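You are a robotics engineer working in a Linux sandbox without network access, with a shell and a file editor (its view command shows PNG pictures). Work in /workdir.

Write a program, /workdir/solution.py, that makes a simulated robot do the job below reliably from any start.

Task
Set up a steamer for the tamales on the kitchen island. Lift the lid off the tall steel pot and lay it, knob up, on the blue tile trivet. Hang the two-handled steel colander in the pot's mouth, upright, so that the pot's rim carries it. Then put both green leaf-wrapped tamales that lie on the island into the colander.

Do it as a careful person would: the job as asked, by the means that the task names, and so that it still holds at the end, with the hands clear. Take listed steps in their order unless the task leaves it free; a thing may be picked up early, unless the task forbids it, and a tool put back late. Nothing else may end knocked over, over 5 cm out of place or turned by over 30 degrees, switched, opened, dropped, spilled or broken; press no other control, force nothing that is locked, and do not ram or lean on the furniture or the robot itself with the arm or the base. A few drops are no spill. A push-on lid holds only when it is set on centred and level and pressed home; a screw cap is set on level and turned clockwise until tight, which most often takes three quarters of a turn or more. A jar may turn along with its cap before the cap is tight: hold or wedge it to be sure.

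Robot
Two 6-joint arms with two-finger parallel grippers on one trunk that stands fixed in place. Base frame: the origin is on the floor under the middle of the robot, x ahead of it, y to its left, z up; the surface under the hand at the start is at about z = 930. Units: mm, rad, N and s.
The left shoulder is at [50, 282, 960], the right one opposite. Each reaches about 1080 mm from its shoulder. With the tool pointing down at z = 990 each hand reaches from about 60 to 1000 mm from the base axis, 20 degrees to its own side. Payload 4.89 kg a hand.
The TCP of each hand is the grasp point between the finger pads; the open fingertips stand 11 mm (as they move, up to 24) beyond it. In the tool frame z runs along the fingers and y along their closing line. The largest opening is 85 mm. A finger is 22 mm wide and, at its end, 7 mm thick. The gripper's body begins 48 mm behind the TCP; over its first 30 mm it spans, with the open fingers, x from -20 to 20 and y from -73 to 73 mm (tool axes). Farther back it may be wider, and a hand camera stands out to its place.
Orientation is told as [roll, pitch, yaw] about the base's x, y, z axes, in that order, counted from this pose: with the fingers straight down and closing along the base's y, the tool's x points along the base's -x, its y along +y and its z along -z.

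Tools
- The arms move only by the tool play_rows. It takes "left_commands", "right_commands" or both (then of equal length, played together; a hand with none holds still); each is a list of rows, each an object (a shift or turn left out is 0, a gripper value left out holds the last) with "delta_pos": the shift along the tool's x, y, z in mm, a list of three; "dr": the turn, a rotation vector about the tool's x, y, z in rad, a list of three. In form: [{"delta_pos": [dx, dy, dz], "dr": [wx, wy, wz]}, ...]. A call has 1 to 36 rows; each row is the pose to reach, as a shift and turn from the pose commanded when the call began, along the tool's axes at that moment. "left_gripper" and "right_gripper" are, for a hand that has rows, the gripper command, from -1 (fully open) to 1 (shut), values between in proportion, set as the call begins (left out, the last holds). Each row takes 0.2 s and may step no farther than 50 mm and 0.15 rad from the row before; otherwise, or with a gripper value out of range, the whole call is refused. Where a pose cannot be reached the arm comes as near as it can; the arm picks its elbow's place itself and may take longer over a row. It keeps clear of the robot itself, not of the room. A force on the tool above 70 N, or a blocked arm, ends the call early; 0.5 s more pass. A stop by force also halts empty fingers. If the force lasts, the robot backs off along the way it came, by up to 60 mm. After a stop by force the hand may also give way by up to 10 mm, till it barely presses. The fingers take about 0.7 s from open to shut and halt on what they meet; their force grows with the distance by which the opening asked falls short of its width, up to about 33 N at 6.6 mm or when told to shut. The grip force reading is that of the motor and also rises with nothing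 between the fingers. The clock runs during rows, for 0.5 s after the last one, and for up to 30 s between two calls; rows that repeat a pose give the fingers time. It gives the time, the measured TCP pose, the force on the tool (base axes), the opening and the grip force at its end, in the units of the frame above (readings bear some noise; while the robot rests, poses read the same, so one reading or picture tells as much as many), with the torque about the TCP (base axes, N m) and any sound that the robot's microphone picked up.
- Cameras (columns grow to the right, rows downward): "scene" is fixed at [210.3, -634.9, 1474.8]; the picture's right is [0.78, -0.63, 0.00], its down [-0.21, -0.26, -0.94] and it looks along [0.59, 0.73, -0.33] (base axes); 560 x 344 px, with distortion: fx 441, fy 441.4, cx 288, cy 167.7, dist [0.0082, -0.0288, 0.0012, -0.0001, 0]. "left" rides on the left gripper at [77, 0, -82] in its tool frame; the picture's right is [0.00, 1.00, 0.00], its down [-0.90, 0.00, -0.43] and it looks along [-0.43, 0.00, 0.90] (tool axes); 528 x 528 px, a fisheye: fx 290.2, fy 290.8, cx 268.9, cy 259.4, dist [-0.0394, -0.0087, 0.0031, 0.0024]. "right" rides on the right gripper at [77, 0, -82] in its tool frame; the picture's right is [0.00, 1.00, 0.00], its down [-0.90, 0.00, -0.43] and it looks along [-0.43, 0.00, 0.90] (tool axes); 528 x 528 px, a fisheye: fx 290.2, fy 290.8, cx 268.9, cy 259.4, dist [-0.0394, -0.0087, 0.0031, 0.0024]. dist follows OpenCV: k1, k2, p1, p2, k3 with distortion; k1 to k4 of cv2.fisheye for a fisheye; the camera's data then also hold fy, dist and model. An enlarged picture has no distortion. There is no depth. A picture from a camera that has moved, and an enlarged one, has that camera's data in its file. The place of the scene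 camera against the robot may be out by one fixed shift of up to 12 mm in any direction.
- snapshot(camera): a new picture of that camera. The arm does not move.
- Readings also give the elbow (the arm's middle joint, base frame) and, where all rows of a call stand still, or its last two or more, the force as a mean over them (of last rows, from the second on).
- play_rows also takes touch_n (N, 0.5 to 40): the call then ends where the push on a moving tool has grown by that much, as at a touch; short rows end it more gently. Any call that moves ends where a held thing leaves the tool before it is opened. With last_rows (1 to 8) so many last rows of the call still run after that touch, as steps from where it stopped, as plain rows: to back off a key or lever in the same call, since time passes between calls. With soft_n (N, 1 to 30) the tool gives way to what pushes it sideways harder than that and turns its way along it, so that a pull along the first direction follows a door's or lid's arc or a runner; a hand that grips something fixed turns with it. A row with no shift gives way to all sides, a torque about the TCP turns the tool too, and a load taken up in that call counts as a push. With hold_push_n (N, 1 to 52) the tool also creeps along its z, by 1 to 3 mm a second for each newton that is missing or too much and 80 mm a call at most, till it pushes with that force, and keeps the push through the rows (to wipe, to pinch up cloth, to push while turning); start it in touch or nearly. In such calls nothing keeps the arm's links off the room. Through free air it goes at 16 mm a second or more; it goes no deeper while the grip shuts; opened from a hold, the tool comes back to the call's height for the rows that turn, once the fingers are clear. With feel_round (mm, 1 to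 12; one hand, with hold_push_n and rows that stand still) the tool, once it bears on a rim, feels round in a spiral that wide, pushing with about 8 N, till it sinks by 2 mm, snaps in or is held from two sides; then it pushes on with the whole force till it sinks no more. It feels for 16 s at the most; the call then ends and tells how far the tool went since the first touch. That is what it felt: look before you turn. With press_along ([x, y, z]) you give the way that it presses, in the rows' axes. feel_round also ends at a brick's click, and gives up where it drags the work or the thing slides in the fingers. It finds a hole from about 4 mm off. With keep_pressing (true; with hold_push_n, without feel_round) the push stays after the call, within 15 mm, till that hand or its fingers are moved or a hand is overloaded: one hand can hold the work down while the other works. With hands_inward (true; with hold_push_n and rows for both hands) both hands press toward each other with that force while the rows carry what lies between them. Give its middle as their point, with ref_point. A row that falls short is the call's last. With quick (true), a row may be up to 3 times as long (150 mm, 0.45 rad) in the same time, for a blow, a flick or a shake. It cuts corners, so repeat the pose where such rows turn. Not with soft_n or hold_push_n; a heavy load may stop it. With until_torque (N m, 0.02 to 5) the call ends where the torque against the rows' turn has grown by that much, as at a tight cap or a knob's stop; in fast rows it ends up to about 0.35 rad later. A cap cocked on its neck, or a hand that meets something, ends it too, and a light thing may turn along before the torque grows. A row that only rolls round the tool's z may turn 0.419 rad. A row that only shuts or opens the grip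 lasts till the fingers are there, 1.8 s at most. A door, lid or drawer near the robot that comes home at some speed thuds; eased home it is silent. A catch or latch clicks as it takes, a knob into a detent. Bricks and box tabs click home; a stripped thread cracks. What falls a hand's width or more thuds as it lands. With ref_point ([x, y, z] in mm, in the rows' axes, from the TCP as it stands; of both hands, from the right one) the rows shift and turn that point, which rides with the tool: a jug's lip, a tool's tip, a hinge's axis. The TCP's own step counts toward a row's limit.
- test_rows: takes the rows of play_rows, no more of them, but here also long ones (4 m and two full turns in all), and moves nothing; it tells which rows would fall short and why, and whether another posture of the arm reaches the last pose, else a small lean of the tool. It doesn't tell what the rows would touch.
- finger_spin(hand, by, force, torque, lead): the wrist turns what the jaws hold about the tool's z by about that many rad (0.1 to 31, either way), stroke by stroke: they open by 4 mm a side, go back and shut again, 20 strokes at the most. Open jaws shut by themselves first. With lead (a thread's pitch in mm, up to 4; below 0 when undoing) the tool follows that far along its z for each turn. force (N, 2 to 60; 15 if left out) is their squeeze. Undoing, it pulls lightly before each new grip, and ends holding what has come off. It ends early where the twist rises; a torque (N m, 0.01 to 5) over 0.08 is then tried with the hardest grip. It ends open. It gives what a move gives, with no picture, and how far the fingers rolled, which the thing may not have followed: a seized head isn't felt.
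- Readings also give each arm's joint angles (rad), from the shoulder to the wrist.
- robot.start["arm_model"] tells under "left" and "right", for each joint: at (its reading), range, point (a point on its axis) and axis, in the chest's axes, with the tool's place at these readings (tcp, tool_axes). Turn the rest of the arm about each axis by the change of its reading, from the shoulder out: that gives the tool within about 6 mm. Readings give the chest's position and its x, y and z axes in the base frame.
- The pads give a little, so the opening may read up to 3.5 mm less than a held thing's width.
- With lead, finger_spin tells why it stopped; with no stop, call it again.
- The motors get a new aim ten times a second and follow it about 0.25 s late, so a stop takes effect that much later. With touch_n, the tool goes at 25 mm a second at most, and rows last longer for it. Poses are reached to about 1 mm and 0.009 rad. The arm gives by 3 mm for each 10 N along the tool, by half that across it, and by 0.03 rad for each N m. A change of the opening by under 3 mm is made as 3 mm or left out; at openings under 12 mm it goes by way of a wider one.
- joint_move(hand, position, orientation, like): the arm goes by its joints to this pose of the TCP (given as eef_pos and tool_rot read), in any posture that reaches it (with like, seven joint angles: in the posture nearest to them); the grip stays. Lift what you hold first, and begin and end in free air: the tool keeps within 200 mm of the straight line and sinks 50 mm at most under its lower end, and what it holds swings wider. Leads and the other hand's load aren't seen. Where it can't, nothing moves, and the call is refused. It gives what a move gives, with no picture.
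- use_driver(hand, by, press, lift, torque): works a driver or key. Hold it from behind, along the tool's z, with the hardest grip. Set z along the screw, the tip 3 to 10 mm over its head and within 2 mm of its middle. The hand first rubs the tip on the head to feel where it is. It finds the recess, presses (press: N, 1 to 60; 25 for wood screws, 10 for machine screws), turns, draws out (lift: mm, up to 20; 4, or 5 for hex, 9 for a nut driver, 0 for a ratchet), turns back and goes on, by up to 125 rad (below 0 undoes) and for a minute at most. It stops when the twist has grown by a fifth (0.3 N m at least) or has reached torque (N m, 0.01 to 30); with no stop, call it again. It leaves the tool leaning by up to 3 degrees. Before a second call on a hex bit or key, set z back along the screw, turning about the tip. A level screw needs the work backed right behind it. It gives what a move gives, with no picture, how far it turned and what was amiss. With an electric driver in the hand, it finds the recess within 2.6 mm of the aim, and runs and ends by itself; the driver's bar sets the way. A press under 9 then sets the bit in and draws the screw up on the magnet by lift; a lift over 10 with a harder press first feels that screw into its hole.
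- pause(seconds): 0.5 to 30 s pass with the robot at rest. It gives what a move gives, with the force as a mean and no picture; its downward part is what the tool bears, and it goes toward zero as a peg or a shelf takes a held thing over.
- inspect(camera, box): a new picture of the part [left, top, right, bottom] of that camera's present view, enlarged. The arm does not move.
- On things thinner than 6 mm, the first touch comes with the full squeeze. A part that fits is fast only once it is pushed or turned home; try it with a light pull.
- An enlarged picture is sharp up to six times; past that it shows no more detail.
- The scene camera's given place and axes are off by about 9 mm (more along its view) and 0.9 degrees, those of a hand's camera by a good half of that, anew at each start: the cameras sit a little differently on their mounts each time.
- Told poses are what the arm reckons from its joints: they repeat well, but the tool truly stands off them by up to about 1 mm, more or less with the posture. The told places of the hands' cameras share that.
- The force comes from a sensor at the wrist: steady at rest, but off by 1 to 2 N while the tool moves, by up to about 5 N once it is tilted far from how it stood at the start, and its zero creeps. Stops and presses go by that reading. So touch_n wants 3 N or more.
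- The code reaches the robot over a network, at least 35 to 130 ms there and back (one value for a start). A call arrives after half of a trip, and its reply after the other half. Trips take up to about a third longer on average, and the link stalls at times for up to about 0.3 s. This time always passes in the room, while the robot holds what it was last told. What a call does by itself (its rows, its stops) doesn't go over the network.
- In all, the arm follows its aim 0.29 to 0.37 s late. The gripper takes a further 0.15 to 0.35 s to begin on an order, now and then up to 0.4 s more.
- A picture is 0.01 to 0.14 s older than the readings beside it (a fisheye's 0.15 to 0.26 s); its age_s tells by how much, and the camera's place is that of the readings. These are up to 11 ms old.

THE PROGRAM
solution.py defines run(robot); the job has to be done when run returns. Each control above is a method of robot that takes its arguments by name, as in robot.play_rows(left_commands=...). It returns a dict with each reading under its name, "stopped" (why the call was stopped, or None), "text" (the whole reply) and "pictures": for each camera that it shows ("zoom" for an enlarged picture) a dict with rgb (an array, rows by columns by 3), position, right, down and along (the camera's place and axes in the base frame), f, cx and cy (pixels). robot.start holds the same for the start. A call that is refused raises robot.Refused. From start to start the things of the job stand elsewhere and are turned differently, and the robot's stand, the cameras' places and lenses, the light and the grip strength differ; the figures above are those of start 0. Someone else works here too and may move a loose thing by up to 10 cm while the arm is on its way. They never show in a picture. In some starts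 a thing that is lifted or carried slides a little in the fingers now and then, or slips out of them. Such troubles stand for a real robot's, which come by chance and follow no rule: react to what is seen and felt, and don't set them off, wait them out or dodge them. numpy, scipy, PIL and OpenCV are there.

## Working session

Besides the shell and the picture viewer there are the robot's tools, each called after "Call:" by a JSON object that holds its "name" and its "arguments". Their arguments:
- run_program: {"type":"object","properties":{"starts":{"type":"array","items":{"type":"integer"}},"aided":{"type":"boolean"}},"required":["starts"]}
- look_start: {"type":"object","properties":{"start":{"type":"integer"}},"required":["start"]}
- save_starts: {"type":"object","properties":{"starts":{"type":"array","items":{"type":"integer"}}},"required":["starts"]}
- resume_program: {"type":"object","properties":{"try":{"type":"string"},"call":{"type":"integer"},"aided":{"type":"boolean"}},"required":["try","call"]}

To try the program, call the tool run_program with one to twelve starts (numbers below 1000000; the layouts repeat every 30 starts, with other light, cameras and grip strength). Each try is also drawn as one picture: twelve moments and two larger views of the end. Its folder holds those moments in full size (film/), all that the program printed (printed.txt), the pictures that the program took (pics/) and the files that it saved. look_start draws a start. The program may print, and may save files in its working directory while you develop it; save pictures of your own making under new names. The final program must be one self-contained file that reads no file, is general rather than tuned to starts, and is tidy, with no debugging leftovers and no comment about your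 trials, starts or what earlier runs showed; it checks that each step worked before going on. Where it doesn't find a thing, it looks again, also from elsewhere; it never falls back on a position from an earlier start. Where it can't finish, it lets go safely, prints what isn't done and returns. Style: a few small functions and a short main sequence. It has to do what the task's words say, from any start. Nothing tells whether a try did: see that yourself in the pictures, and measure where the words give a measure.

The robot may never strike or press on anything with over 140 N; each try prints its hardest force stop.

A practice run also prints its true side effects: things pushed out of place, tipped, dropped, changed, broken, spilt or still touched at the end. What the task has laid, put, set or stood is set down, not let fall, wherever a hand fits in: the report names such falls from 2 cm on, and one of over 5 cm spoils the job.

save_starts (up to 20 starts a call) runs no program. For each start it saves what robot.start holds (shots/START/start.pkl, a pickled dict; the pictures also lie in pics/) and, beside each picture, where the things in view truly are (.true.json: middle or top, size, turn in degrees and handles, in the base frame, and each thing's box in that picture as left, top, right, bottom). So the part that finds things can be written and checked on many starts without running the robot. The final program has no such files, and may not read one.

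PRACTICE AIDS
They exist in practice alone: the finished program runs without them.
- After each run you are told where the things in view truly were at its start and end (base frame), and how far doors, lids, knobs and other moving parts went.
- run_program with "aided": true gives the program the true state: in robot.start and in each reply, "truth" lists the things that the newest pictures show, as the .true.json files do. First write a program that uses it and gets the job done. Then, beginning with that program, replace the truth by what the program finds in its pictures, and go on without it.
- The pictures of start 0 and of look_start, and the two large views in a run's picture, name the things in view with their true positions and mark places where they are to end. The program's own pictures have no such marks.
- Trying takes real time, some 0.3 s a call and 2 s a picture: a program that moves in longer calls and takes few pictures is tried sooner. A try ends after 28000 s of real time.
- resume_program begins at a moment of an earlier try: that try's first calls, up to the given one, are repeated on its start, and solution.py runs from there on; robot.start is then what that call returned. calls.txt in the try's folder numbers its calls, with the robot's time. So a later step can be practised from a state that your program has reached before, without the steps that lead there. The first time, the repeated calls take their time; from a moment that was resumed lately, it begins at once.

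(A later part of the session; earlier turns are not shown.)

```bash
cd /workdir && cat build.sh && cat dev/p_0head.py dev/p_1arm.py dev/p_2plan.py
```

```text
#!/bin/bash
cd /workdir/dev
case $1 in
 aided) cat p_0head.py p_1arm.py p_2plan.py p_3move.py p_5job.py aided.py shim.py;;
 dev) cat p_0head.py p_1arm.py p_2plan.py p_3move.py p_4see.py p_5job.py shim.py;;
 final) cat p_0head.py p_1arm.py p_2plan.py p_3move.py p_4see.py p_5job.py;;
esac > ../solution.py
python3 -m py_compile ../solution.py
"""Set up a steamer: lid onto the trivet, colander into the pot, both tamales into the colander.

Lengths are in mm, angles in rad. A pose is a pair (place, axes) in the base frame.
"""
from collections import Counter, namedtuple
from contextlib import suppress
from copy import copy
from itertools import combinations

import cv2
import numpy as np
from scipy.optimize import least_squares
from scipy.spatial.transform import Rotation

TABLE = 930.0
UP = np.array([0.0, 0.0, 1.0])
DOWN = np.diag([-1.0, 1.0, -1.0])
OPEN = 85.0
SIDE = {"left": 1.0, "right": -1.0}
OTHER = {"left": "right", "right": "left"}

# A thing is placed by the middle of its knob (lid), of its rim (pot, colander) or of its body.
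Thing = namedtuple("Thing", "kind at axes")
STANDS = {"pot": 172.0, "lid": 48.0, "colander": 125.0, "tamal": 14.0, "trivet": 8.0, "block": 20.0}
LID_OVER_POT, COLANDER_OVER_POT = 42.0, 48.0
SECTIONS = {
    "pot": [(0, -170), (104, -170), (104, -27), (138, -27), (104, -27), (104, 0), (109, 0)],
    "lid": [(110, -42), (60, -27), (10, -20), (18, 6), (0, 6)],
    "colander": [(0, -101), (51, -101), (74, -88), (91, -68), (102, -48), (107, -28), (111, 0), (118, 0),
                 (118, -8), (148, -8)],
    "tamal": [(41, -14), (41, 14), (0, 14)],
    "trivet": [(120, 0), (0, 0)],
    "block": [(62, -20), (62, 20), (0, 20)],
}
STRETCH = {"tamal": 32.0}


class Stuck(Exception):
    """A step can't go on as planned."""


# ---------------------------------------------------------------- geometry

def unit(v):
    return v / np.maximum(np.linalg.norm(v, axis=-1, keepdims=True), 1e-9)


def dot(a, b):
    return (a * b).sum(-1)


def apply(axes, v):
    return (axes @ np.asarray(v, float)[..., None])[..., 0]


def heading(angle):
    return np.stack([np.cos(angle), np.sin(angle), np.zeros_like(angle)], -1)


def euler(order, *angles):
    """Rotations about the moving axes named in `order`, for whole arrays of angles."""
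    a = np.stack(np.broadcast_arrays(*angles), -1).astype(float)
    return Rotation.from_euler(order, a.reshape(-1, len(order))).as_matrix().reshape(a.shape[:-1] + (3, 3))


def leaning(toward, lean, spin=0.0, roll=0.0):
    """Tool axes with the fingers leaning toward a heading; with no spin the camera is on the upper side."""
    return euler("ZYZ", toward, -np.asarray(lean), np.pi + np.asarray(spin)) @ euler("X", roll) @ DOWN


def grid(*values):
    return [g.ravel() for g in np.meshgrid(*values, indexing="ij")]


def degrees(start, stop, step):
    return np.radians(np.arange(start, stop + 1e-6, step))


def gap(a, b):
    return float(np.linalg.norm((a - b)[:2]))


def yaw(thing):
    return float(np.arctan2(thing.axes[1, 0], thing.axes[0, 0]))


def tilt(thing):
    return float(np.arccos(np.clip(thing.axes[2, 2], -1, 1)))


# ---------------------------------------------------------------- the arms' reach and clearance

BASE = np.array([60.0, 420.0, 960.0])
UPPER, FORE, OFFSET, WRIST, HAND = 425.0, 392.0, 134.0, 100.0, 242.0
LOW = np.array([-2.96, -1.65, 0.03, -1.15, 0.3, -3.054])
HIGH = np.array([2.96, 1.95, 2.6, 4.76, 2.84, 3.054])


def joints_for(hand, p, R):
    """Joint angles (elbow up) for tool poses, and the reach that is to spare. The right arm mirrors the left."""
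    mirror = np.array([1.0, SIDE[hand], 1.0])
    x, z = R[..., 0] * mirror, R[..., 2] * mirror
    wrist = p * mirror - HAND * z - BASE
    aside = np.arcsin(np.minimum(OFFSET / np.hypot(wrist[..., 0], wrist[..., 1]), 1))
    plane = np.arctan2(wrist[..., 1], wrist[..., 0]) + aside
    ahead, across = heading(plane), heading(plane + np.pi / 2)
    link = unit(np.cross(z, across))
    out, high = dot(wrist - WRIST * link, ahead), (wrist - WRIST * link)[..., 2]
    span = np.hypot(out, high)
    bend = np.arccos(np.clip((span ** 2 - UPPER ** 2 - FORE ** 2) / (2 * UPPER * FORE), -1, 1))
    swing = np.arctan2(out, high) - np.arctan2(FORE * np.sin(bend), UPPER + FORE * np.cos(bend))
    pitch = swing + bend + np.arctan2(link[..., 2], dot(link, ahead))
    side = np.arccos(np.clip(-dot(z, across), -1, 1))
    spin = np.arctan2(-dot(x, np.cross(link, z)), -dot(x, link))
    return np.stack([-plane, swing, bend, pitch, side, spin], -1), UPPER + FORE - span


def posture(hand, q):
    """The tool's pose at joint angles, and the corners of the arm from the shoulder to the wrist."""
    mirror = np.array([1.0, SIDE[hand], 1.0])
    plane, swing, bend, pitch, side, spin = np.moveaxis(q, -1, 0)
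    across = heading(np.pi / 2 - plane)
    elbow = BASE + UPPER * euler("ZY", -plane, swing)[..., 2]
    end = elbow + FORE * euler("ZY", -plane, swing + bend)[..., 2]
    frame = euler("ZY", -plane, swing + bend - pitch)
    R = frame @ euler("XZ", side - np.pi / 2, spin) @ DOWN
    knuckle, link = end - OFFSET * across, frame[..., 0]
    corners = [BASE - 138 * across, elbow - 138 * across, elbow, end, end + 15 * across,
               knuckle, knuckle - 20 * link, knuckle + WRIST * link]
    p = corners[-1] + HAND * R[..., 2]
    return p * mirror, mirror[:, None] * R * mirror, np.stack(corners, -2) * mirror


def reach_heading(hand, at):
    """The heading from an arm's shoulder to a place."""
    return np.arctan2(at[1] - SIDE[hand] * BASE[1], at[0] - BASE[0])


def fingertip(opening):
    return 24.0 - 13.0 * (opening / OPEN) ** 2


def finger_balls(opening):
    """Balls (x, y, z, radius in the tool's frame) that cover both fingers."""
    y, z = opening / 2, fingertip(opening)
    root, knee = np.array([0, y + 14, z - 45, 17]), np.array([0, 52 + 0.12 * opening, -72 - 0.2 * opening, 16])
    one = np.array([(6, y + 4, z - 4, 5), (-6, y + 4, z - 4, 5), (0, y + 5, z - 20, 11), root, (root + knee) / 2, knee])
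    return np.vstack([one, one * [1, -1, 1, 1]])


BODY_BALLS = np.array([(0, 0, -70, 24), (0, 22, -80, 22), (0, -22, -80, 22), (84, 0, -102, 25), (55, 0, -117, 10)]
                      + [(0, 0, z, 40) for z in range(-115, -280, -26)]
                      + [(-47, y, z, 11) for y in (-7, 7) for z in (-88, -104, -120)], float)
LINK_BALLS = [(0, t, 60) for t in (0.45, 0.6, 0.75, 0.9)] + [(1, t, 64) for t in (0, 0.5, 1)] \
    + [(2, t, 58) for t in np.arange(0.14, 1, 0.14)] + [(k, t, 50) for k in (4, 6) for t in (0, 0.5, 1)]


def placed(balls, p, R):
    """Balls that ride with a pose, in the frame in which that pose is given."""
    centres = p[..., None, :] + balls[:, :3] @ np.swapaxes(R, -1, -2)
    return np.concatenate([centres, np.broadcast_to(balls[:, 3:], centres.shape[:-1] + (1,))], -1)


def arm_balls(hand, q):
    p, R, corners = posture(hand, q)
    first, part, radius = (np.array(v) for v in zip(*LINK_BALLS))
    centres = corners[..., first, :] * (1 - part[:, None]) + corners[..., first + 1, :] * part[:, None]
    links = np.concatenate([centres, np.broadcast_to(radius[:, None], centres.shape[:-1] + (1,))], -1)
    return np.concatenate([links, placed(BODY_BALLS, p, R)], -2)


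def lookout(hand):
    """Where a hand waits, out of the other's way and with the island in view."""
    return np.array([480.0, 400.0 * SIDE[hand], 1400.0]), leaning(-0.6 * SIDE[hand], 0.95)


def apart(balls, others):
    """How far balls keep outside of the distance at which the robot stops for its own other arm."""
    least = np.full(balls.shape[:-2], np.inf)
    for other in others:
        least = np.minimum(least, (np.linalg.norm(balls[..., :3] - other[:3], axis=-1) - balls[..., 3] - other[3]).min(-1))
    return least - 42


def distance_map(section):
    sheet = np.ones((800, 400), np.uint8)
    cv2.polylines(sheet, [np.array(section, np.int32) + np.array([0, 400], np.int32)], False, 0)
    return cv2.distanceTransform(sheet, cv2.DIST_L2, cv2.DIST_MASK_PRECISE)


DISTANCE = {kind: distance_map(section) for kind, section in SECTIONS.items()}


def clearance(balls, things):
    """The least distance from balls to things, each taken as its section turned about its axis and stretched."""
    least = np.full(balls.shape[:-2], 200.0)
    for thing in things:
        v = (balls[..., :3] - thing.at) @ thing.axes
        rows = np.clip(v[..., 2] + 400.5, 0, 799).astype(int)
        along = np.maximum(np.abs(v[..., 0]) - STRETCH.get(thing.kind, 0), 0)
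        cols = np.minimum(np.hypot(along, v[..., 1]) + 0.5, 399).astype(int)
        least = np.minimum(least, (DISTANCE[thing.kind][rows, cols] - balls[..., 3]).min(-1))
    return least


def room(hand, p, R, opening, things):
    """The least margin of paths (poses along the last axis) to the reach, the joints' ends and the things."""
    q, spare = joints_for(hand, p, R)
    margin = np.minimum(spare - 3, 300 * (np.minimum(q - LOW, HIGH - q).min(-1) - 0.03)).min(-1)
    margin[np.abs(np.diff(q, axis=-2)).max((-1, -2)) > 1.5] = -100
    ok = margin > 0
    arm, fingers = arm_balls(hand, q[ok]), placed(finger_balls(opening), p[ok], R[ok])
    free = np.minimum(clearance(np.concatenate([arm, fingers], -2), things) - 2,
                      (arm[..., 2] - arm[..., 3]).min(-1) - TABLE - 5)
    margin[ok] = np.minimum(margin[ok], free.min(-1))
    return margin


# ---------------------------------------------------------------- grips, resting places and plans

# Grips are tool poses in a thing's frame. Ways are a thing's poses from the way in to where it rests.
Grips = namedtuple("Grips", "at axes cost")
Ways = namedtuple("Ways", "at axes cost")
Plan = namedtuple("Plan", "score hand thing take put")
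# Openings to go in with, to ask for in turn and to let go with; the widths that a good grip reads;
# how far above its place a touch still counts as setting the thing down.
Handling = namedtuple("Handling", "enter squeeze release widths short")
HANDLING = {"lid": Handling(75.0, [0.0], 62.0, (30, 42), 20.0),
            "colander": Handling(44.0, [0.0], 34.0, (2, 12), 14.0),
            "tamal": Handling(OPEN, [63.5, 60.4], 80.0, (58, 74), 40.0)}


def hoop(radius, z, size, n=16):
    return np.c_[radius * heading(np.arange(n) * 2 * np.pi / n) + z * UP, np.full(n, size)]


LOAD = {"lid": hoop(102, -39, 9),
        "colander": np.vstack([hoop(140, -6, 10), hoop(88, -52, 14), hoop(52, -117, 8)]),
        "tamal": np.array([(x, y, 0, 14) for x in (-51, 0, 51) for y in (-21, 21)], float)}


def lid_grips():
    toward, lean = grid(degrees(0, 350, 10), degrees(30, 72, 6))
    axes = leaning(toward, lean)
    return Grips(1.5 * UP - 8 * axes[..., 2], axes, 5 * lean)


def colander_grips():
    """Across the wall, clear of the handles, so deep that the flange lies behind the pads."""
    toward, spin, skew = grid(np.r_[degrees(40, 140, 10), degrees(220, 320, 10)], [-np.pi / 2, np.pi / 2],
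                              degrees(0, 20, 10))
    axes = leaning(toward, np.radians(16), spin) @ euler("Y", -skew)
    return Grips(20 * axes[..., 2] - 113 * heading(toward) - UP, axes, 25 * skew)


def tamal_grips():
    """Across the middle, with the fingertips just off the table; a little askew where the arm needs that."""
    lean, skew, roll = grid(degrees(-10, 62, 6), degrees(-8, 8, 4), degrees(-4, 4, 4))
    axes = euler("ZX", skew, roll) @ leaning(0, lean)
    high = fingertip(64) * np.cos(lean) + 11 * np.abs(np.sin(lean)) + 42 * np.abs(np.sin(roll)) - 11
    back = np.minimum(high / np.cos(lean), 10)[:, None] * axes[..., 2] * [1, 1, 0]
    return Grips(high[:, None] * UP - back, axes, 70 * np.abs(roll) + 50 * np.abs(skew) + 3 * np.abs(lean - 0.3))


GRIPS = {"lid": lid_grips(), "colander": colander_grips(), "tamal": tamal_grips()}
ENOUGH = 12.0
WAY_IN = np.array([1.0, 0.65, 0.3, 0.0])


def ways_to(at, axes, entry, cost, tip=0.0):
    """Straight ways from `at + entry` to `at`; `tip` is a rotation vector that the thing loses on the way."""
    tips = WAY_IN[:, None] * (tip + np.zeros_like(entry))[:, None]
    tipped = Rotation.from_rotvec(tips.reshape(-1, 3)).as_matrix().reshape(tips.shape + (3,))
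    return Ways(np.reshape(at, (-1, 1, 3)) + WAY_IN[:, None] * entry[:, None], tipped @ axes[:, None], cost)


def onto(at, yaws):
    return ways_to(at, euler("Z", yaws), np.tile(50 * UP, (len(yaws), 1)), np.zeros(len(yaws)))


def onto_trivet(trivet):
    return onto(trivet.at + STANDS["lid"] * UP, degrees(0, 350, 10))


def into_pot(pot):
    """Straight down; or, where the pot is far, from nearer by and foot first."""
    spin, back, cant = grid(degrees(0, 350, 10), [0, 25, 50], degrees(0, 4, 4))
    entry = (110 - 0.1 * back)[:, None] * UP - back[:, None] * [1, 0, 0]
    return ways_to(pot.at + COLANDER_OVER_POT * UP, euler("YZ", -cant, spin), entry, 0.08 * back + 90 * cant,
                   np.radians(0.3 * back)[:, None] * [0, -1, 0])


def into_colander(colander, inside):
    """Onto the bowl's floor or the tamal that lies there; a little short of that where the arm can't get so deep."""
    spin, slope, bank, short, ahead, back = grid(degrees(-75, 75, 15), degrees(-20, 30, 10), degrees(-20, 20, 10),
                                                 np.arange(0, 37, 6), [-30, -15, 0, 10], [0, 40, 55, 70])
    depth = 72 - 26 * inside - short
    at = colander.at - depth[:, None] * UP + ahead[:, None] * heading(spin)
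    entry = (depth + 38)[:, None] * UP - back[:, None] * heading(spin)
    cost = 0.7 * short + 15 * np.abs(slope) + 20 * np.abs(bank) + 0.4 * np.abs(ahead) + 0.05 * back
    return ways_to(at, euler("ZYX", spin, slope, bank), entry, cost)


def paths(p, R, shifts):
    """Poses shifted step by step, with the steps along the last axis."""
    p = np.stack([p + shift for shift in shifts], -2)
    return p, np.broadcast_to(R[..., None, :, :], p.shape + (3,)).copy()


def take_paths(thing, grips):
    """The tool's stand-off, grip and first lift."""
    p, R = thing.at + apply(thing.axes, grips.at), thing.axes @ grips.axes
    return paths(p, R, [15 * UP - 55 * R[..., 2], 0, 30 * UP - [10, 0, 0]])


def put_paths(at, axes, grips):
    """The tool's poses for each grip along each way, and last the pose that it draws back to."""
    p, R = at + apply(axes, grips.at[:, None, None]), axes @ grips.axes[:, None, None]
    out = p[..., -1:, :] - 65 * R[..., -1:, :, 2] - [8, 0, 0]
    return np.concatenate([p, out], -2), np.concatenate([R, R[..., -1:, :, :]], -3)


def plan_move(hand, thing, grips, ways, things):
    """The best plan for one hand to take a thing by one of the grips and set it down by one of the ways.

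    A single grip is one that the hand has already.
    """
    handling, held = HANDLING[thing.kind], len(grips.cost) == 1
    take = take_paths(thing, grips)
    joints = joints_for(hand, *take)[0]
    waiting = arm_balls(OTHER[hand], joints_for(OTHER[hand], *lookout(OTHER[hand]))[0])
    free = np.minimum(room(hand, *take, handling.enter, things), apart(arm_balls(hand, joints), waiting).min(-1))
    free = np.full(1, ENOUGH) if held else np.minimum(free, ENOUGH)
    keep = np.argsort(grips.cost - free)[:30]
    keep = keep[free[keep] > 0]
    grips, plan = Grips(*(v[keep] for v in grips)), Plan(-np.inf, hand, thing, None, None)
    sample = np.unique(np.geomspace(1, len(ways.cost), 10 ** 6 if held else 20000).astype(int)) - 1
    for some in np.array_split(np.argsort(ways.cost)[sample], len(sample) // 150 + 1):
        at, axes, cost = (v[some] for v in ways)
        if not len(keep) or plan.score > (free[keep] - grips.cost).max() - cost[0] - 1:
            break
        p, R = put_paths(at, axes, grips)
        margin = np.minimum(free[keep, None], room(hand, p, R, handling.release, things))
        margin = np.minimum(margin, clearance(placed(LOAD[thing.kind], at[:, :2], axes[:, :2]), things).min(-1))
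        swing = np.abs(joints_for(hand, p[:, :, 0], R[:, :, 0])[0] - joints[keep, None, -1]).max(-1)
        score = margin - grips.cost[:, None] - cost - swing - 8 * np.maximum(swing - (0 if held else 2), 0)
        score[margin <= 0] = -np.inf
        g, k = np.unravel_index(score.argmax(), score.shape)
        if score[g, k] > plan.score:
            plan = Plan(score[g, k], hand, thing, list(zip(take[0][keep[g]], take[1][keep[g]])), list(zip(p[g, k], R[g, k])))
    return plan


def either_way(thing):
    return [thing, thing._replace(axes=thing.axes * [-1, -1, 1])] if thing.kind == "tamal" else [thing]


def best_plan(thing, ways, things, setbacks):
    """The best plan of either hand. After setbacks other grips get a chance, and so does the other hand."""
    grips, tries = GRIPS[thing.kind], sum(setbacks.values())
    grips = grips._replace(cost=grips.cost + 3 * tries * np.random.default_rng(tries).random(len(grips.cost)))
    plans = (plan_move(hand, end, grips, ways, things) for hand in SIDE for end in either_way(thing))
    return max(plans, key=lambda plan: plan.score - 5 * setbacks[plan.hand] ** 2)


def plan_turning(tamal, things):
    """A hand and a path for its shut fingers that push a tamal round by one end, to where it is easier to grip."""
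    options = []
    for start, side, turn in zip(*grid(yaw(tamal) + np.array([0, np.pi]), [-1, 1], degrees(20, 80, 15))):
        pivot, sweep = tamal.at - 80 * heading(start), start + side * np.linspace(0.22, -turn, 8)
        after = Thing("tamal", pivot + 80 * heading(sweep[-1]), euler("Z", sweep[-1]))
        if after.at[1] < min(tamal.at[1], -230) or clearance(placed(LOAD["tamal"], after.at, after.axes), things) < 15:
            continue
        tips = pivot + 130 * heading(sweep) + 46 * side * heading(sweep + np.pi / 2)
        tips = np.vstack([tips[0] + 45 * UP, tips, tips[-2] + 45 * UP])
        for hand in SIDE:
            toward, lean = grid(reach_heading(hand, tamal.at) + degrees(-40, 40, 10), degrees(18, 60, 6))
            R = np.repeat(leaning(toward, lean)[:, None], len(tips), 1)
            p = tips - fingertip(0) * R[..., 2] + (11 * np.sin(lean) - 10)[:, None, None] * UP
            margin = np.minimum(room(hand, p, R, 0.0, things), ENOUGH)
            k = np.argmax(margin - lean)
            if margin[k] > 0:
                ease = max(room(hand, *take_paths(end, GRIPS["tamal"]), OPEN, things).max() for end in either_way(after))
                options.append((min(ease, 30) + 0.3 * margin[k] - 5 * turn - 15 * lean[k], hand, list(zip(p[k], R[k]))))
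    if not options:
        raise Stuck("no arm reaches the tamal")
    return max(options, key=lambda option: option[0])[1:]


def route(hand, start, goal, riding, things, other_arm):
    """Poses along a path through the joints that arches over the things, and swerves where that isn't enough."""
    a, b = joints_for(hand, *start)[0], joints_for(hand, *goal)[0]
    arch = np.stack(grid(*[[0, 0.06, 0.13, 0.22, 0.33, 0.46]] * 2))[..., None] * [0, -1, 0, -1, 0, 0]
    chance = np.random.default_rng(0)
    best, least = None, np.inf
    for swerve in np.r_[0, np.repeat([0.08, 0.16, 0.3], 4)]:
        out, back = arch + swerve * chance.normal(size=arch.shape)
        corners = np.broadcast_arrays(a, a + out, b + back, b)
        q = np.concatenate([np.linspace(u, v, n, axis=1) for u, v, n in zip(corners, corners[1:], (12, 40, 12))], 1)
        p, R, _ = posture(hand, q)
        balls = np.concatenate([arm_balls(hand, q), placed(riding, p, R)], -2)
        free = np.minimum(clearance(balls, things), (balls[..., 2] - balls[..., 3]).min(-1) - TABLE)
        free = np.minimum(free, apart(balls, other_arm))
        cost = (np.maximum(55 - free, 0) ** 2).mean(-1) + 100 * (np.linalg.norm(out, axis=-1) + np.linalg.norm(back, axis=-1))
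        ends = min(free[0, 0], free[0, -1])
        cost += 200 * np.maximum(min(ends, 15) - free.min(-1), 0)
        cost[(free.min(-1) < min(4, ends - 2)) | ((q < LOW) | (q > HIGH)).any((1, 2))] = np.inf
        if cost.min() < least:
            best, least = list(zip(p[cost.argmin()], R[cost.argmin()])), cost.min()
        if least < 1200:
            break
    if best is None:
        raise Stuck(f"no free way for the {hand} arm")
    return best
```

```bash
cd /workdir && cat dev/p_3move.py dev/p_5job.py
```

```text
# ---------------------------------------------------------------- moving the arms

def turn_between(a, b):
    return Rotation.from_matrix(b @ a.T).as_rotvec()


def pace(poses, mm):
    """Evenly spaced poses along a path, at most `mm` apart (and turning in proportion)."""
    turns = [turn_between(a[1], b[1]) for a, b in zip(poses, poses[1:])]
    steps = [max(np.linalg.norm(b[0] - a[0]) / mm, np.linalg.norm(turn) / min(0.13, mm / 250), 1e-6)
             for a, b, turn in zip(poses, poses[1:], turns)]
    marks = np.r_[0, np.cumsum(steps)]
    paced = []
    for s in np.interp(np.linspace(0, marks[-1], int(marks[-1]) + 2)[1:], marks, np.arange(len(marks))):
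        k = min(int(s), len(turns) - 1)
        paced.append((poses[k][0] + (s - k) * (poses[k + 1][0] - poses[k][0]),
                      Rotation.from_rotvec((s - k) * turns[k]).as_matrix() @ poses[k][1]))
    return paced


class Arm:
    """One arm, with its latest readings and what it holds."""

    def __init__(self, robot, hand):
        self.robot, self.hand, self.readings = robot, hand, robot.start
        self.load, self.asked = None, OPEN

    def read(self, name):
        return self.readings[f"{self.hand}_{name}"]

    def pose(self):
        return np.array(self.read("eef_pos"), float), Rotation.from_euler("xyz", self.read("tool_rot")).as_matrix() @ DOWN

    def balls(self):
        arm = arm_balls(self.hand, joints_for(self.hand, *self.pose())[0])
        return np.vstack([arm, placed(finger_balls(self.read("width")), *self.pose())])

    def play(self, poses, opening=None, **options):
        """Play the poses as rows; returns why that was stopped, or None."""
        if opening is not None:
            self.asked = opening
            options[f"{self.hand}_gripper"] = 1 - 2 * opening / OPEN
        for first in range(0, len(poses), 36):
            p, R = self.pose()
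            rows = [{"delta_pos": ((at - p) @ R).tolist(), "dr": (turn_between(R, axes) @ R).tolist()}
                    for at, axes in poses[first:first + 36]]
            try:
                self.readings = self.robot.play_rows(**{f"{self.hand}_commands": rows}, **options)
            except self.robot.Refused as refusal:
                return f"refused ({refusal})"
            if self.readings["stopped"]:
                return self.readings["stopped"]
        return None

    def follow(self, poses, mm=40.0, opening=None, **options):
        return self.play(pace([self.pose()] + list(poses), mm), opening, **options)

    def go(self, poses, mm=40.0, opening=None, **options):
        """Follow a path that has to be free."""
        stopped = self.follow(poses, mm, opening, **options)
        if stopped or np.linalg.norm(self.pose()[0] - poses[-1][0]) > 10:
            raise Stuck(f"The {self.hand} arm did not get there: {stopped or 'it fell short'}")

    def grip(self, opening):
        """Set the fingers and wait till they stand still."""
        self.play([self.pose()] * 4, opening)
        for _ in range(5):
            before = self.read("width")
            self.play([self.pose()])
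            if abs(self.read("width") - before) < 0.5:
                break

    def squeeze(self, kind):
        """Shut the fingers step by step, no harder than the thing needs."""
        for opening in HANDLING[kind].squeeze:
            if opening < self.asked and self.read("finger_force") < 5:
                self.grip(opening)

    def release(self, kind):
        self.grip(max(self.asked, HANDLING[kind].release))
        self.load = None

    def take_over(self, thing):
        """Note that a thing with this pose rides with the tool."""
        p, R = self.pose()
        self.load = Thing(thing.kind, (thing.at - p) @ R, R.T @ thing.axes)

    def carried(self):
        p, R = self.pose()
        return Thing(self.load.kind, p + R @ self.load.at, R @ self.load.axes)

    def grip_on_load(self):
        return Grips(-(self.load.at @ self.load.axes)[None], self.load.axes.T[None], np.zeros(1))

    def holds(self, kind):
        least, most = HANDLING[kind].widths
        return least <= self.read("width") <= most and self.read("finger_force") > 1.5


# ---------------------------------------------------------------- keeping track of things

class Job:
    """The arms, their cameras and what is known of the things on the island."""

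    def __init__(self, robot):
        self.robot = robot
        self.arms = {hand: Arm(robot, hand) for hand in SIDE}
        self.errors = {hand: np.zeros(6) for hand in SIDE}
        self.things, self.laid_in, self.setbacks = {}, 0, Counter()

    def others(self, name=None):
        return [thing for key, thing in self.things.items() if key != name]

    def travel(self, arm, goal, opening=None, name=None):
        """Bring a hand, and the thing `name` in it, through free air to a pose."""
        riding = finger_balls(max(arm.read("width"), opening or 0))
        if name:
            riding = np.vstack([riding, placed(LOAD[arm.load.kind], arm.load.at, arm.load.axes)])
        path = route(arm.hand, arm.pose(), goal, riding, self.others(name), self.arms[OTHER[arm.hand]].balls())
        arm.go(path, 28 if name else 45, opening)

    def park(self, arm):
        if np.linalg.norm(arm.pose()[0] - lookout(arm.hand)[0]) > 10:
            self.travel(arm, lookout(arm.hand), OPEN)

    def snap(self, hand):
        """A hand camera's picture, once the arm is at rest."""
        self.arms[hand].readings = self.robot.pause(seconds=0.5)
        return self.robot.snapshot(camera=hand)["pictures"][hand]

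    def look(self, *hands):
        balls = np.vstack([arm.balls() for arm in self.arms.values()])
        return [Sight(self.snap(hand), self.errors[hand], balls) for hand in hands]


def standing(kind):
    return TABLE + STANDS[kind]


def keep_or_find(sights, kind, known, heights):
    """A thing at about its known pose if it is seen there, else at the first of the heights at which it is found."""
    if known:
        known = fit(sights, known, 4, [0.04, 0.04, 0.02])
    found = [known] if known and is_seen(sights, known) else []
    for z in heights:
        found = found or find(sights, kind, z)
    return found[0] if found else None


def settle(sights, known, found):
    """Of a known pose and a newly found one, the known one stays unless the pictures clearly speak for the other."""
    return found if found and (not known or evidence(sights, found) > evidence(sights, known) + 0.23) else known


def recognise(job, sights):
    """Bring what is known of the things up to date; tells whether all of them are accounted for."""
    old, new, rim = job.things, {}, standing("pot")
    new["colander"] = keep_or_find(sights, "colander", old.get("colander"), [standing("colander"), rim + COLANDER_OVER_POT])
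    heights = [standing("lid") + 4, rim + LID_OVER_POT]
    if new["colander"] and new["colander"].at[2] > rim:
        heights = heights[:1]
    elif "pot" not in old:
        heights = heights[1:]
    new["lid"] = keep_or_find(sights, "lid", old.get("lid"), heights)
    covers = [thing for thing in new.values() if thing and thing.at[2] > rim]
    if covers:
        new["pot"] = Thing("pot", covers[0].at - (covers[0].at[2] - rim) * covers[0].axes[:, 2], np.eye(3))
    else:
        new["pot"] = next(iter(find(sights, "pot", rim, old["pot"].at if "pot" in old else None)), None)
    sights = [sight.past([thing for thing in new.values() if thing]) for sight in sights]
    for kind in ("trivet", "block"):
        new[kind] = settle(sights, old.get(kind), next(iter(find(sights, kind, standing(kind))), None))
    tamales = find(sights, "tamal", standing("tamal"))[:2]
    for k, tamal in enumerate(sorted(tamales, key=lambda thing: thing.at[0])):
        known = [thing for thing in old.values() if thing.kind == "tamal" and gap(thing.at, tamal.at) < 40]
        new[f"tamal {k}"] = settle(sights, next(iter(known), None), tamal)
    job.things = {**{name: thing for name, thing in old.items() if thing.kind != "tamal"},
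                  **{name: thing for name, thing in new.items() if thing}}
    job.laid_in = min(job.laid_in, 2 - len(tamales))
    return all(new[kind] for kind in ("pot", "lid", "colander", "trivet")) and len(tamales) + job.laid_in == 2


def survey(job):
    """Look over the island from the lookouts, and from elsewhere while something is missing."""
    for arm in job.arms.values():
        job.park(arm)
    sights = job.look(*SIDE)
    for x, hand in [(x, hand) for x in (720.0, 480.0) for hand in ("right", "left")]:
        if recognise(job, sights):
            return
        job.travel(job.arms[hand], (np.array([x, 180 * SIDE[hand], 1380]), leaning(-0.3 * SIDE[hand], x / 900)))
        sights += job.look(hand)
        job.park(job.arms[hand])
    recognise(job, sights)


def get_bearings(job):
    """Calibrate both hand cameras on the way to the lookouts."""
    for hand, arm in job.arms.items():
        job.travel(arm, (np.array([520.0, 260 * SIDE[hand], 1290]), leaning(0, 0, SIDE[hand] * np.pi / 2)))
        pictures = [job.robot.start["pictures"][hand], job.snap(hand)]
        job.park(arm)
        job.errors[hand] = calibrate(pictures + [job.snap(hand)])


# ---------------------------------------------------------------- the steps

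Step = namedtuple("Step", "words name target ways")


def look_closely(job, arm, name, expected, slack):
    """A thing's pose from a hand's camera close by; it has to lie within `slack` of where it is expected."""
    sights, kind = job.look(arm.hand), expected.kind
    found = [fit(sights, expected, [3, 3, 0], [0, 0, 0.04])] + find(sights, kind, expected.at[2], expected.at)
    found = [thing for thing in found if is_seen(sights, thing, True)]
    if not found:
        raise Stuck(f"The {kind} is not to be seen where it was")
    seen = job.things[name] = max(found, key=lambda thing: evidence(sights, thing) - 0.002 * gap(thing.at, expected.at))
    turn = (yaw(seen) - yaw(expected) + np.pi / 2) % np.pi - np.pi / 2 if kind == "tamal" else 0.0
    if gap(seen.at, expected.at) + 100 * abs(turn) > slack:
        raise Stuck(f"The {kind} is not where it was")
    return Thing(kind, seen.at, euler("Z", turn) @ expected.axes)


def take(job, name, plan):
    """Go to a thing, look at it from close by, grip it and lift it."""
    arm, kind = job.arms[plan.hand], plan.thing.kind
    job.travel(arm, plan.take[0], HANDLING[kind].enter)
    seen = look_closely(job, arm, name, plan.thing, 30)
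    spin = seen.axes @ plan.thing.axes.T
    off, grip, lifted = ((seen.at + spin @ (p - plan.thing.at), spin @ R) for p, R in plan.take)
    arm.go([off, (grip[0] + 0.6 * (off[0] - grip[0]), grip[1])], 15)
    arm.go([grip], 5, touch_n=6)
    look_closely(job, arm, name, seen, 15)
    arm.squeeze(kind)
    if not arm.holds(kind):
        raise Stuck(f"The grip on the {kind} reads {arm.read('width')} mm")
    arm.take_over(seen)
    arm.go([lifted], 8)
    arm.squeeze(kind)


def look_at_load(job, arm, target):
    """Check with both cameras how the thing sits in the hand, and where the thing `target` stands that is to bear it."""
    sights = job.look(*SIDE)
    held = arm.carried()
    if not arm.holds(held.kind):
        raise Stuck(f"The {held.kind} has slipped out")
    arm.take_over(settle(sights, held, fit(sights, held, [2, 2, 4], 0.04)))
    arm.squeeze(held.kind)
    if target:
        sights, known = [sight.past([arm.carried()]) for sight in sights], job.things[target]
        near = known if target == "trivet" else fit(sights, known, [3, 3, 0], 0)
        job.things[target] = settle(sights, near, next(iter(find(sights, target, known.at[2], known.at)), None))


def put(job, arm, step, above):
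    """Carry the held thing to a pose above its place, check on both from there, and set it down."""
    handling = HANDLING[arm.load.kind]
    for _ in range(4):
        job.travel(arm, above, name=step.name)
        look_at_load(job, arm, step.target)
        ways = step.ways()
        plan = plan_move(arm.hand, arm.carried(), arm.grip_on_load(), ways, job.others(step.name))
        if plan.put is None:
            break
        above, *way, (p, R), out = plan.put
        if np.linalg.norm(above[0] - arm.pose()[0]) < 40 and np.linalg.norm(turn_between(arm.pose()[1], above[1])) < 0.35:
            arm.go([above], 15)
            arm.follow(way + [(p - 5 * UP, R)], 5, touch_n=5)
            if arm.carried().at[2] < ways.at[:, -1, 2].min() + handling.short:
                job.things[step.name] = arm.carried()
                arm.release(arm.load.kind)
                return arm.go([out], 12)
            arm.go([above], 10)
    raise Stuck(f"The {arm.load.kind} does not go down there")


def let_go(job, arm, name):
    """After trouble, put back what the hand still holds, open it and draw it back."""
    if arm.load and arm.holds(arm.load.kind):
        origin = job.things[name]
        back = Step("", name, None, lambda: onto(origin.at, yaw(origin) + degrees(-30, 30, 10)))
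        plan = plan_move(arm.hand, arm.carried(), arm.grip_on_load(), back.ways(), job.others(name))
        with suppress(Stuck):
            if plan.put:
                return put(job, arm, back, plan.put[0])
    p, R = arm.pose()
    if arm.load and arm.holds(arm.load.kind):
        arm.follow([(p - (arm.carried().at[2] - standing(arm.load.kind)) * UP, R)], 5, touch_n=5)
    kind = job.things[name].kind
    if arm.load:
        del job.things[name]
    arm.release(kind)
    arm.follow([(arm.pose()[0] - 60 * R[..., 2], R)], 12)


def turn_round(job, name):
    """Push a tamal round that no hand can grip as it lies."""
    hand, (above, start, *sweep, away) = plan_turning(job.things[name], job.others(name))
    arm = job.arms[hand]
    job.travel(arm, above, 0.0)
    stopped = arm.follow([start], 5, touch_n=5) or arm.follow(sweep, 5, touch_n=8)
    p, R = arm.pose()
    arm.go([(p + 45 * UP, R) if stopped else away], 10)


def stopover(job, step, score):
    """A step and its plan to a bare spot from which an arm gets the thing to its goal with a better score, or None."""
    thing, others = job.things[step.name], job.others(step.name)
    spots = np.stack(grid(np.arange(540, 720, 20.0), np.arange(-160, 240, 20.0), TABLE + 20, 0.0), -1)
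    spot = spots[np.argmax(np.minimum(clearance(spots[:, None], others), 170) - 0.1 * np.hypot(*(spots[:, :2] - [600, 0]).T))]
    spot = np.r_[spot[:2], standing(thing.kind)]
    onward = max((plan_move(hand, Thing(thing.kind, spot, euler("Z", reach_heading(hand, spot))), GRIPS[thing.kind],
                            step.ways(), others) for hand in SIDE), key=lambda plan: plan.score)
    if onward.score > score + 8 and gap(spot, thing.at) > 40:
        turns = degrees(0, 350, 10)
        ways = onto(spot, yaw(onward.thing) + turns)._replace(cost=30 * np.abs(np.sin(turns)))
        plan = best_plan(thing, ways, others, job.setbacks)
        if plan.put:
            return Step("", step.name, None, lambda: ways), plan
    return None


def sees_tamal_inside(job, arm):
    """Whether a hand is over the colander and its camera shows leaf green in the bowl."""
    bowl, sight = job.things["colander"].at, job.look(arm.hand)[0]
    green = read_off(sight.maps["green"], sight.pixels(bowl + ring(25, -55)[None])).mean()
    return gap(arm.pose()[0], bowl) < 170 and green > 0.25


def attempt(job, step):
    """Try a step, or one that leads up to it; after trouble the hand is left empty."""
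    if not {step.name, step.target} <= set(job.things):
        raise Stuck(f"Something is missing to {step.words}")
    thing = job.things[step.name]
    plan = best_plan(thing, step.ways(), job.others(step.name), job.setbacks)
    step, plan = (plan.score < 0 and stopover(job, step, plan.score)) or (step, plan)
    if not plan.put and thing.kind == "tamal":
        return turn_round(job, step.name)
    if not plan.put:
        raise Stuck(f"No arm can {step.words}")
    arm = job.arms[plan.hand]
    try:
        take(job, step.name, plan)
        put(job, arm, step, plan.put[0])
        job.setbacks.clear()
    except Stuck as trouble:
        print(f"{trouble}.")
        job.setbacks[arm.hand] += 1
        let_go(job, arm, step.name)
    if step.target == "colander" and sees_tamal_inside(job, arm):
        job.laid_in += 1


def rests_on(job, name, base, height, most_tilt):
    thing, base = job.things.get(name), job.things.get(base)
    return thing and base and np.linalg.norm(thing.at - base.at - height * UP) < 20 and tilt(thing) < most_tilt


def steps_left(job):
    """What is still to do, in its order. After a setback the other tamal gets its turn."""
    steps, loose = [], sum(thing.kind == "tamal" for thing in job.things.values())
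    if not rests_on(job, "lid", "trivet", STANDS["lid"], 0.15):
        steps.append(Step("lay the lid on the trivet", "lid", "trivet", lambda: onto_trivet(job.things["trivet"])))
    if not rests_on(job, "colander", "pot", COLANDER_OVER_POT, 0.14):
        steps.append(Step("hang the colander in the pot", "colander", "pot", lambda: into_pot(job.things["pot"])))
    tamal = f"tamal {sum(job.setbacks.values()) % max(loose, 1)}"
    return steps + [Step("put a tamal into the colander", tamal, "colander",
                         lambda: into_colander(job.things["colander"], job.laid_in))] * (2 - job.laid_in)


def run(robot):
    job = Job(robot)
    with suppress(Stuck):
        get_bearings(job)
    for rounds_left in range(20, -1, -1):
        try:
            survey(job)
            steps = steps_left(job)
            if not steps or not rounds_left or sum(job.setbacks.values()) > 6:
                break
            attempt(job, steps[0])
        except Stuck as trouble:
            print(f"{trouble}.")
            job.setbacks["both"] += 1
    for step in steps_left(job):
        print("Not done:", step.words)
```

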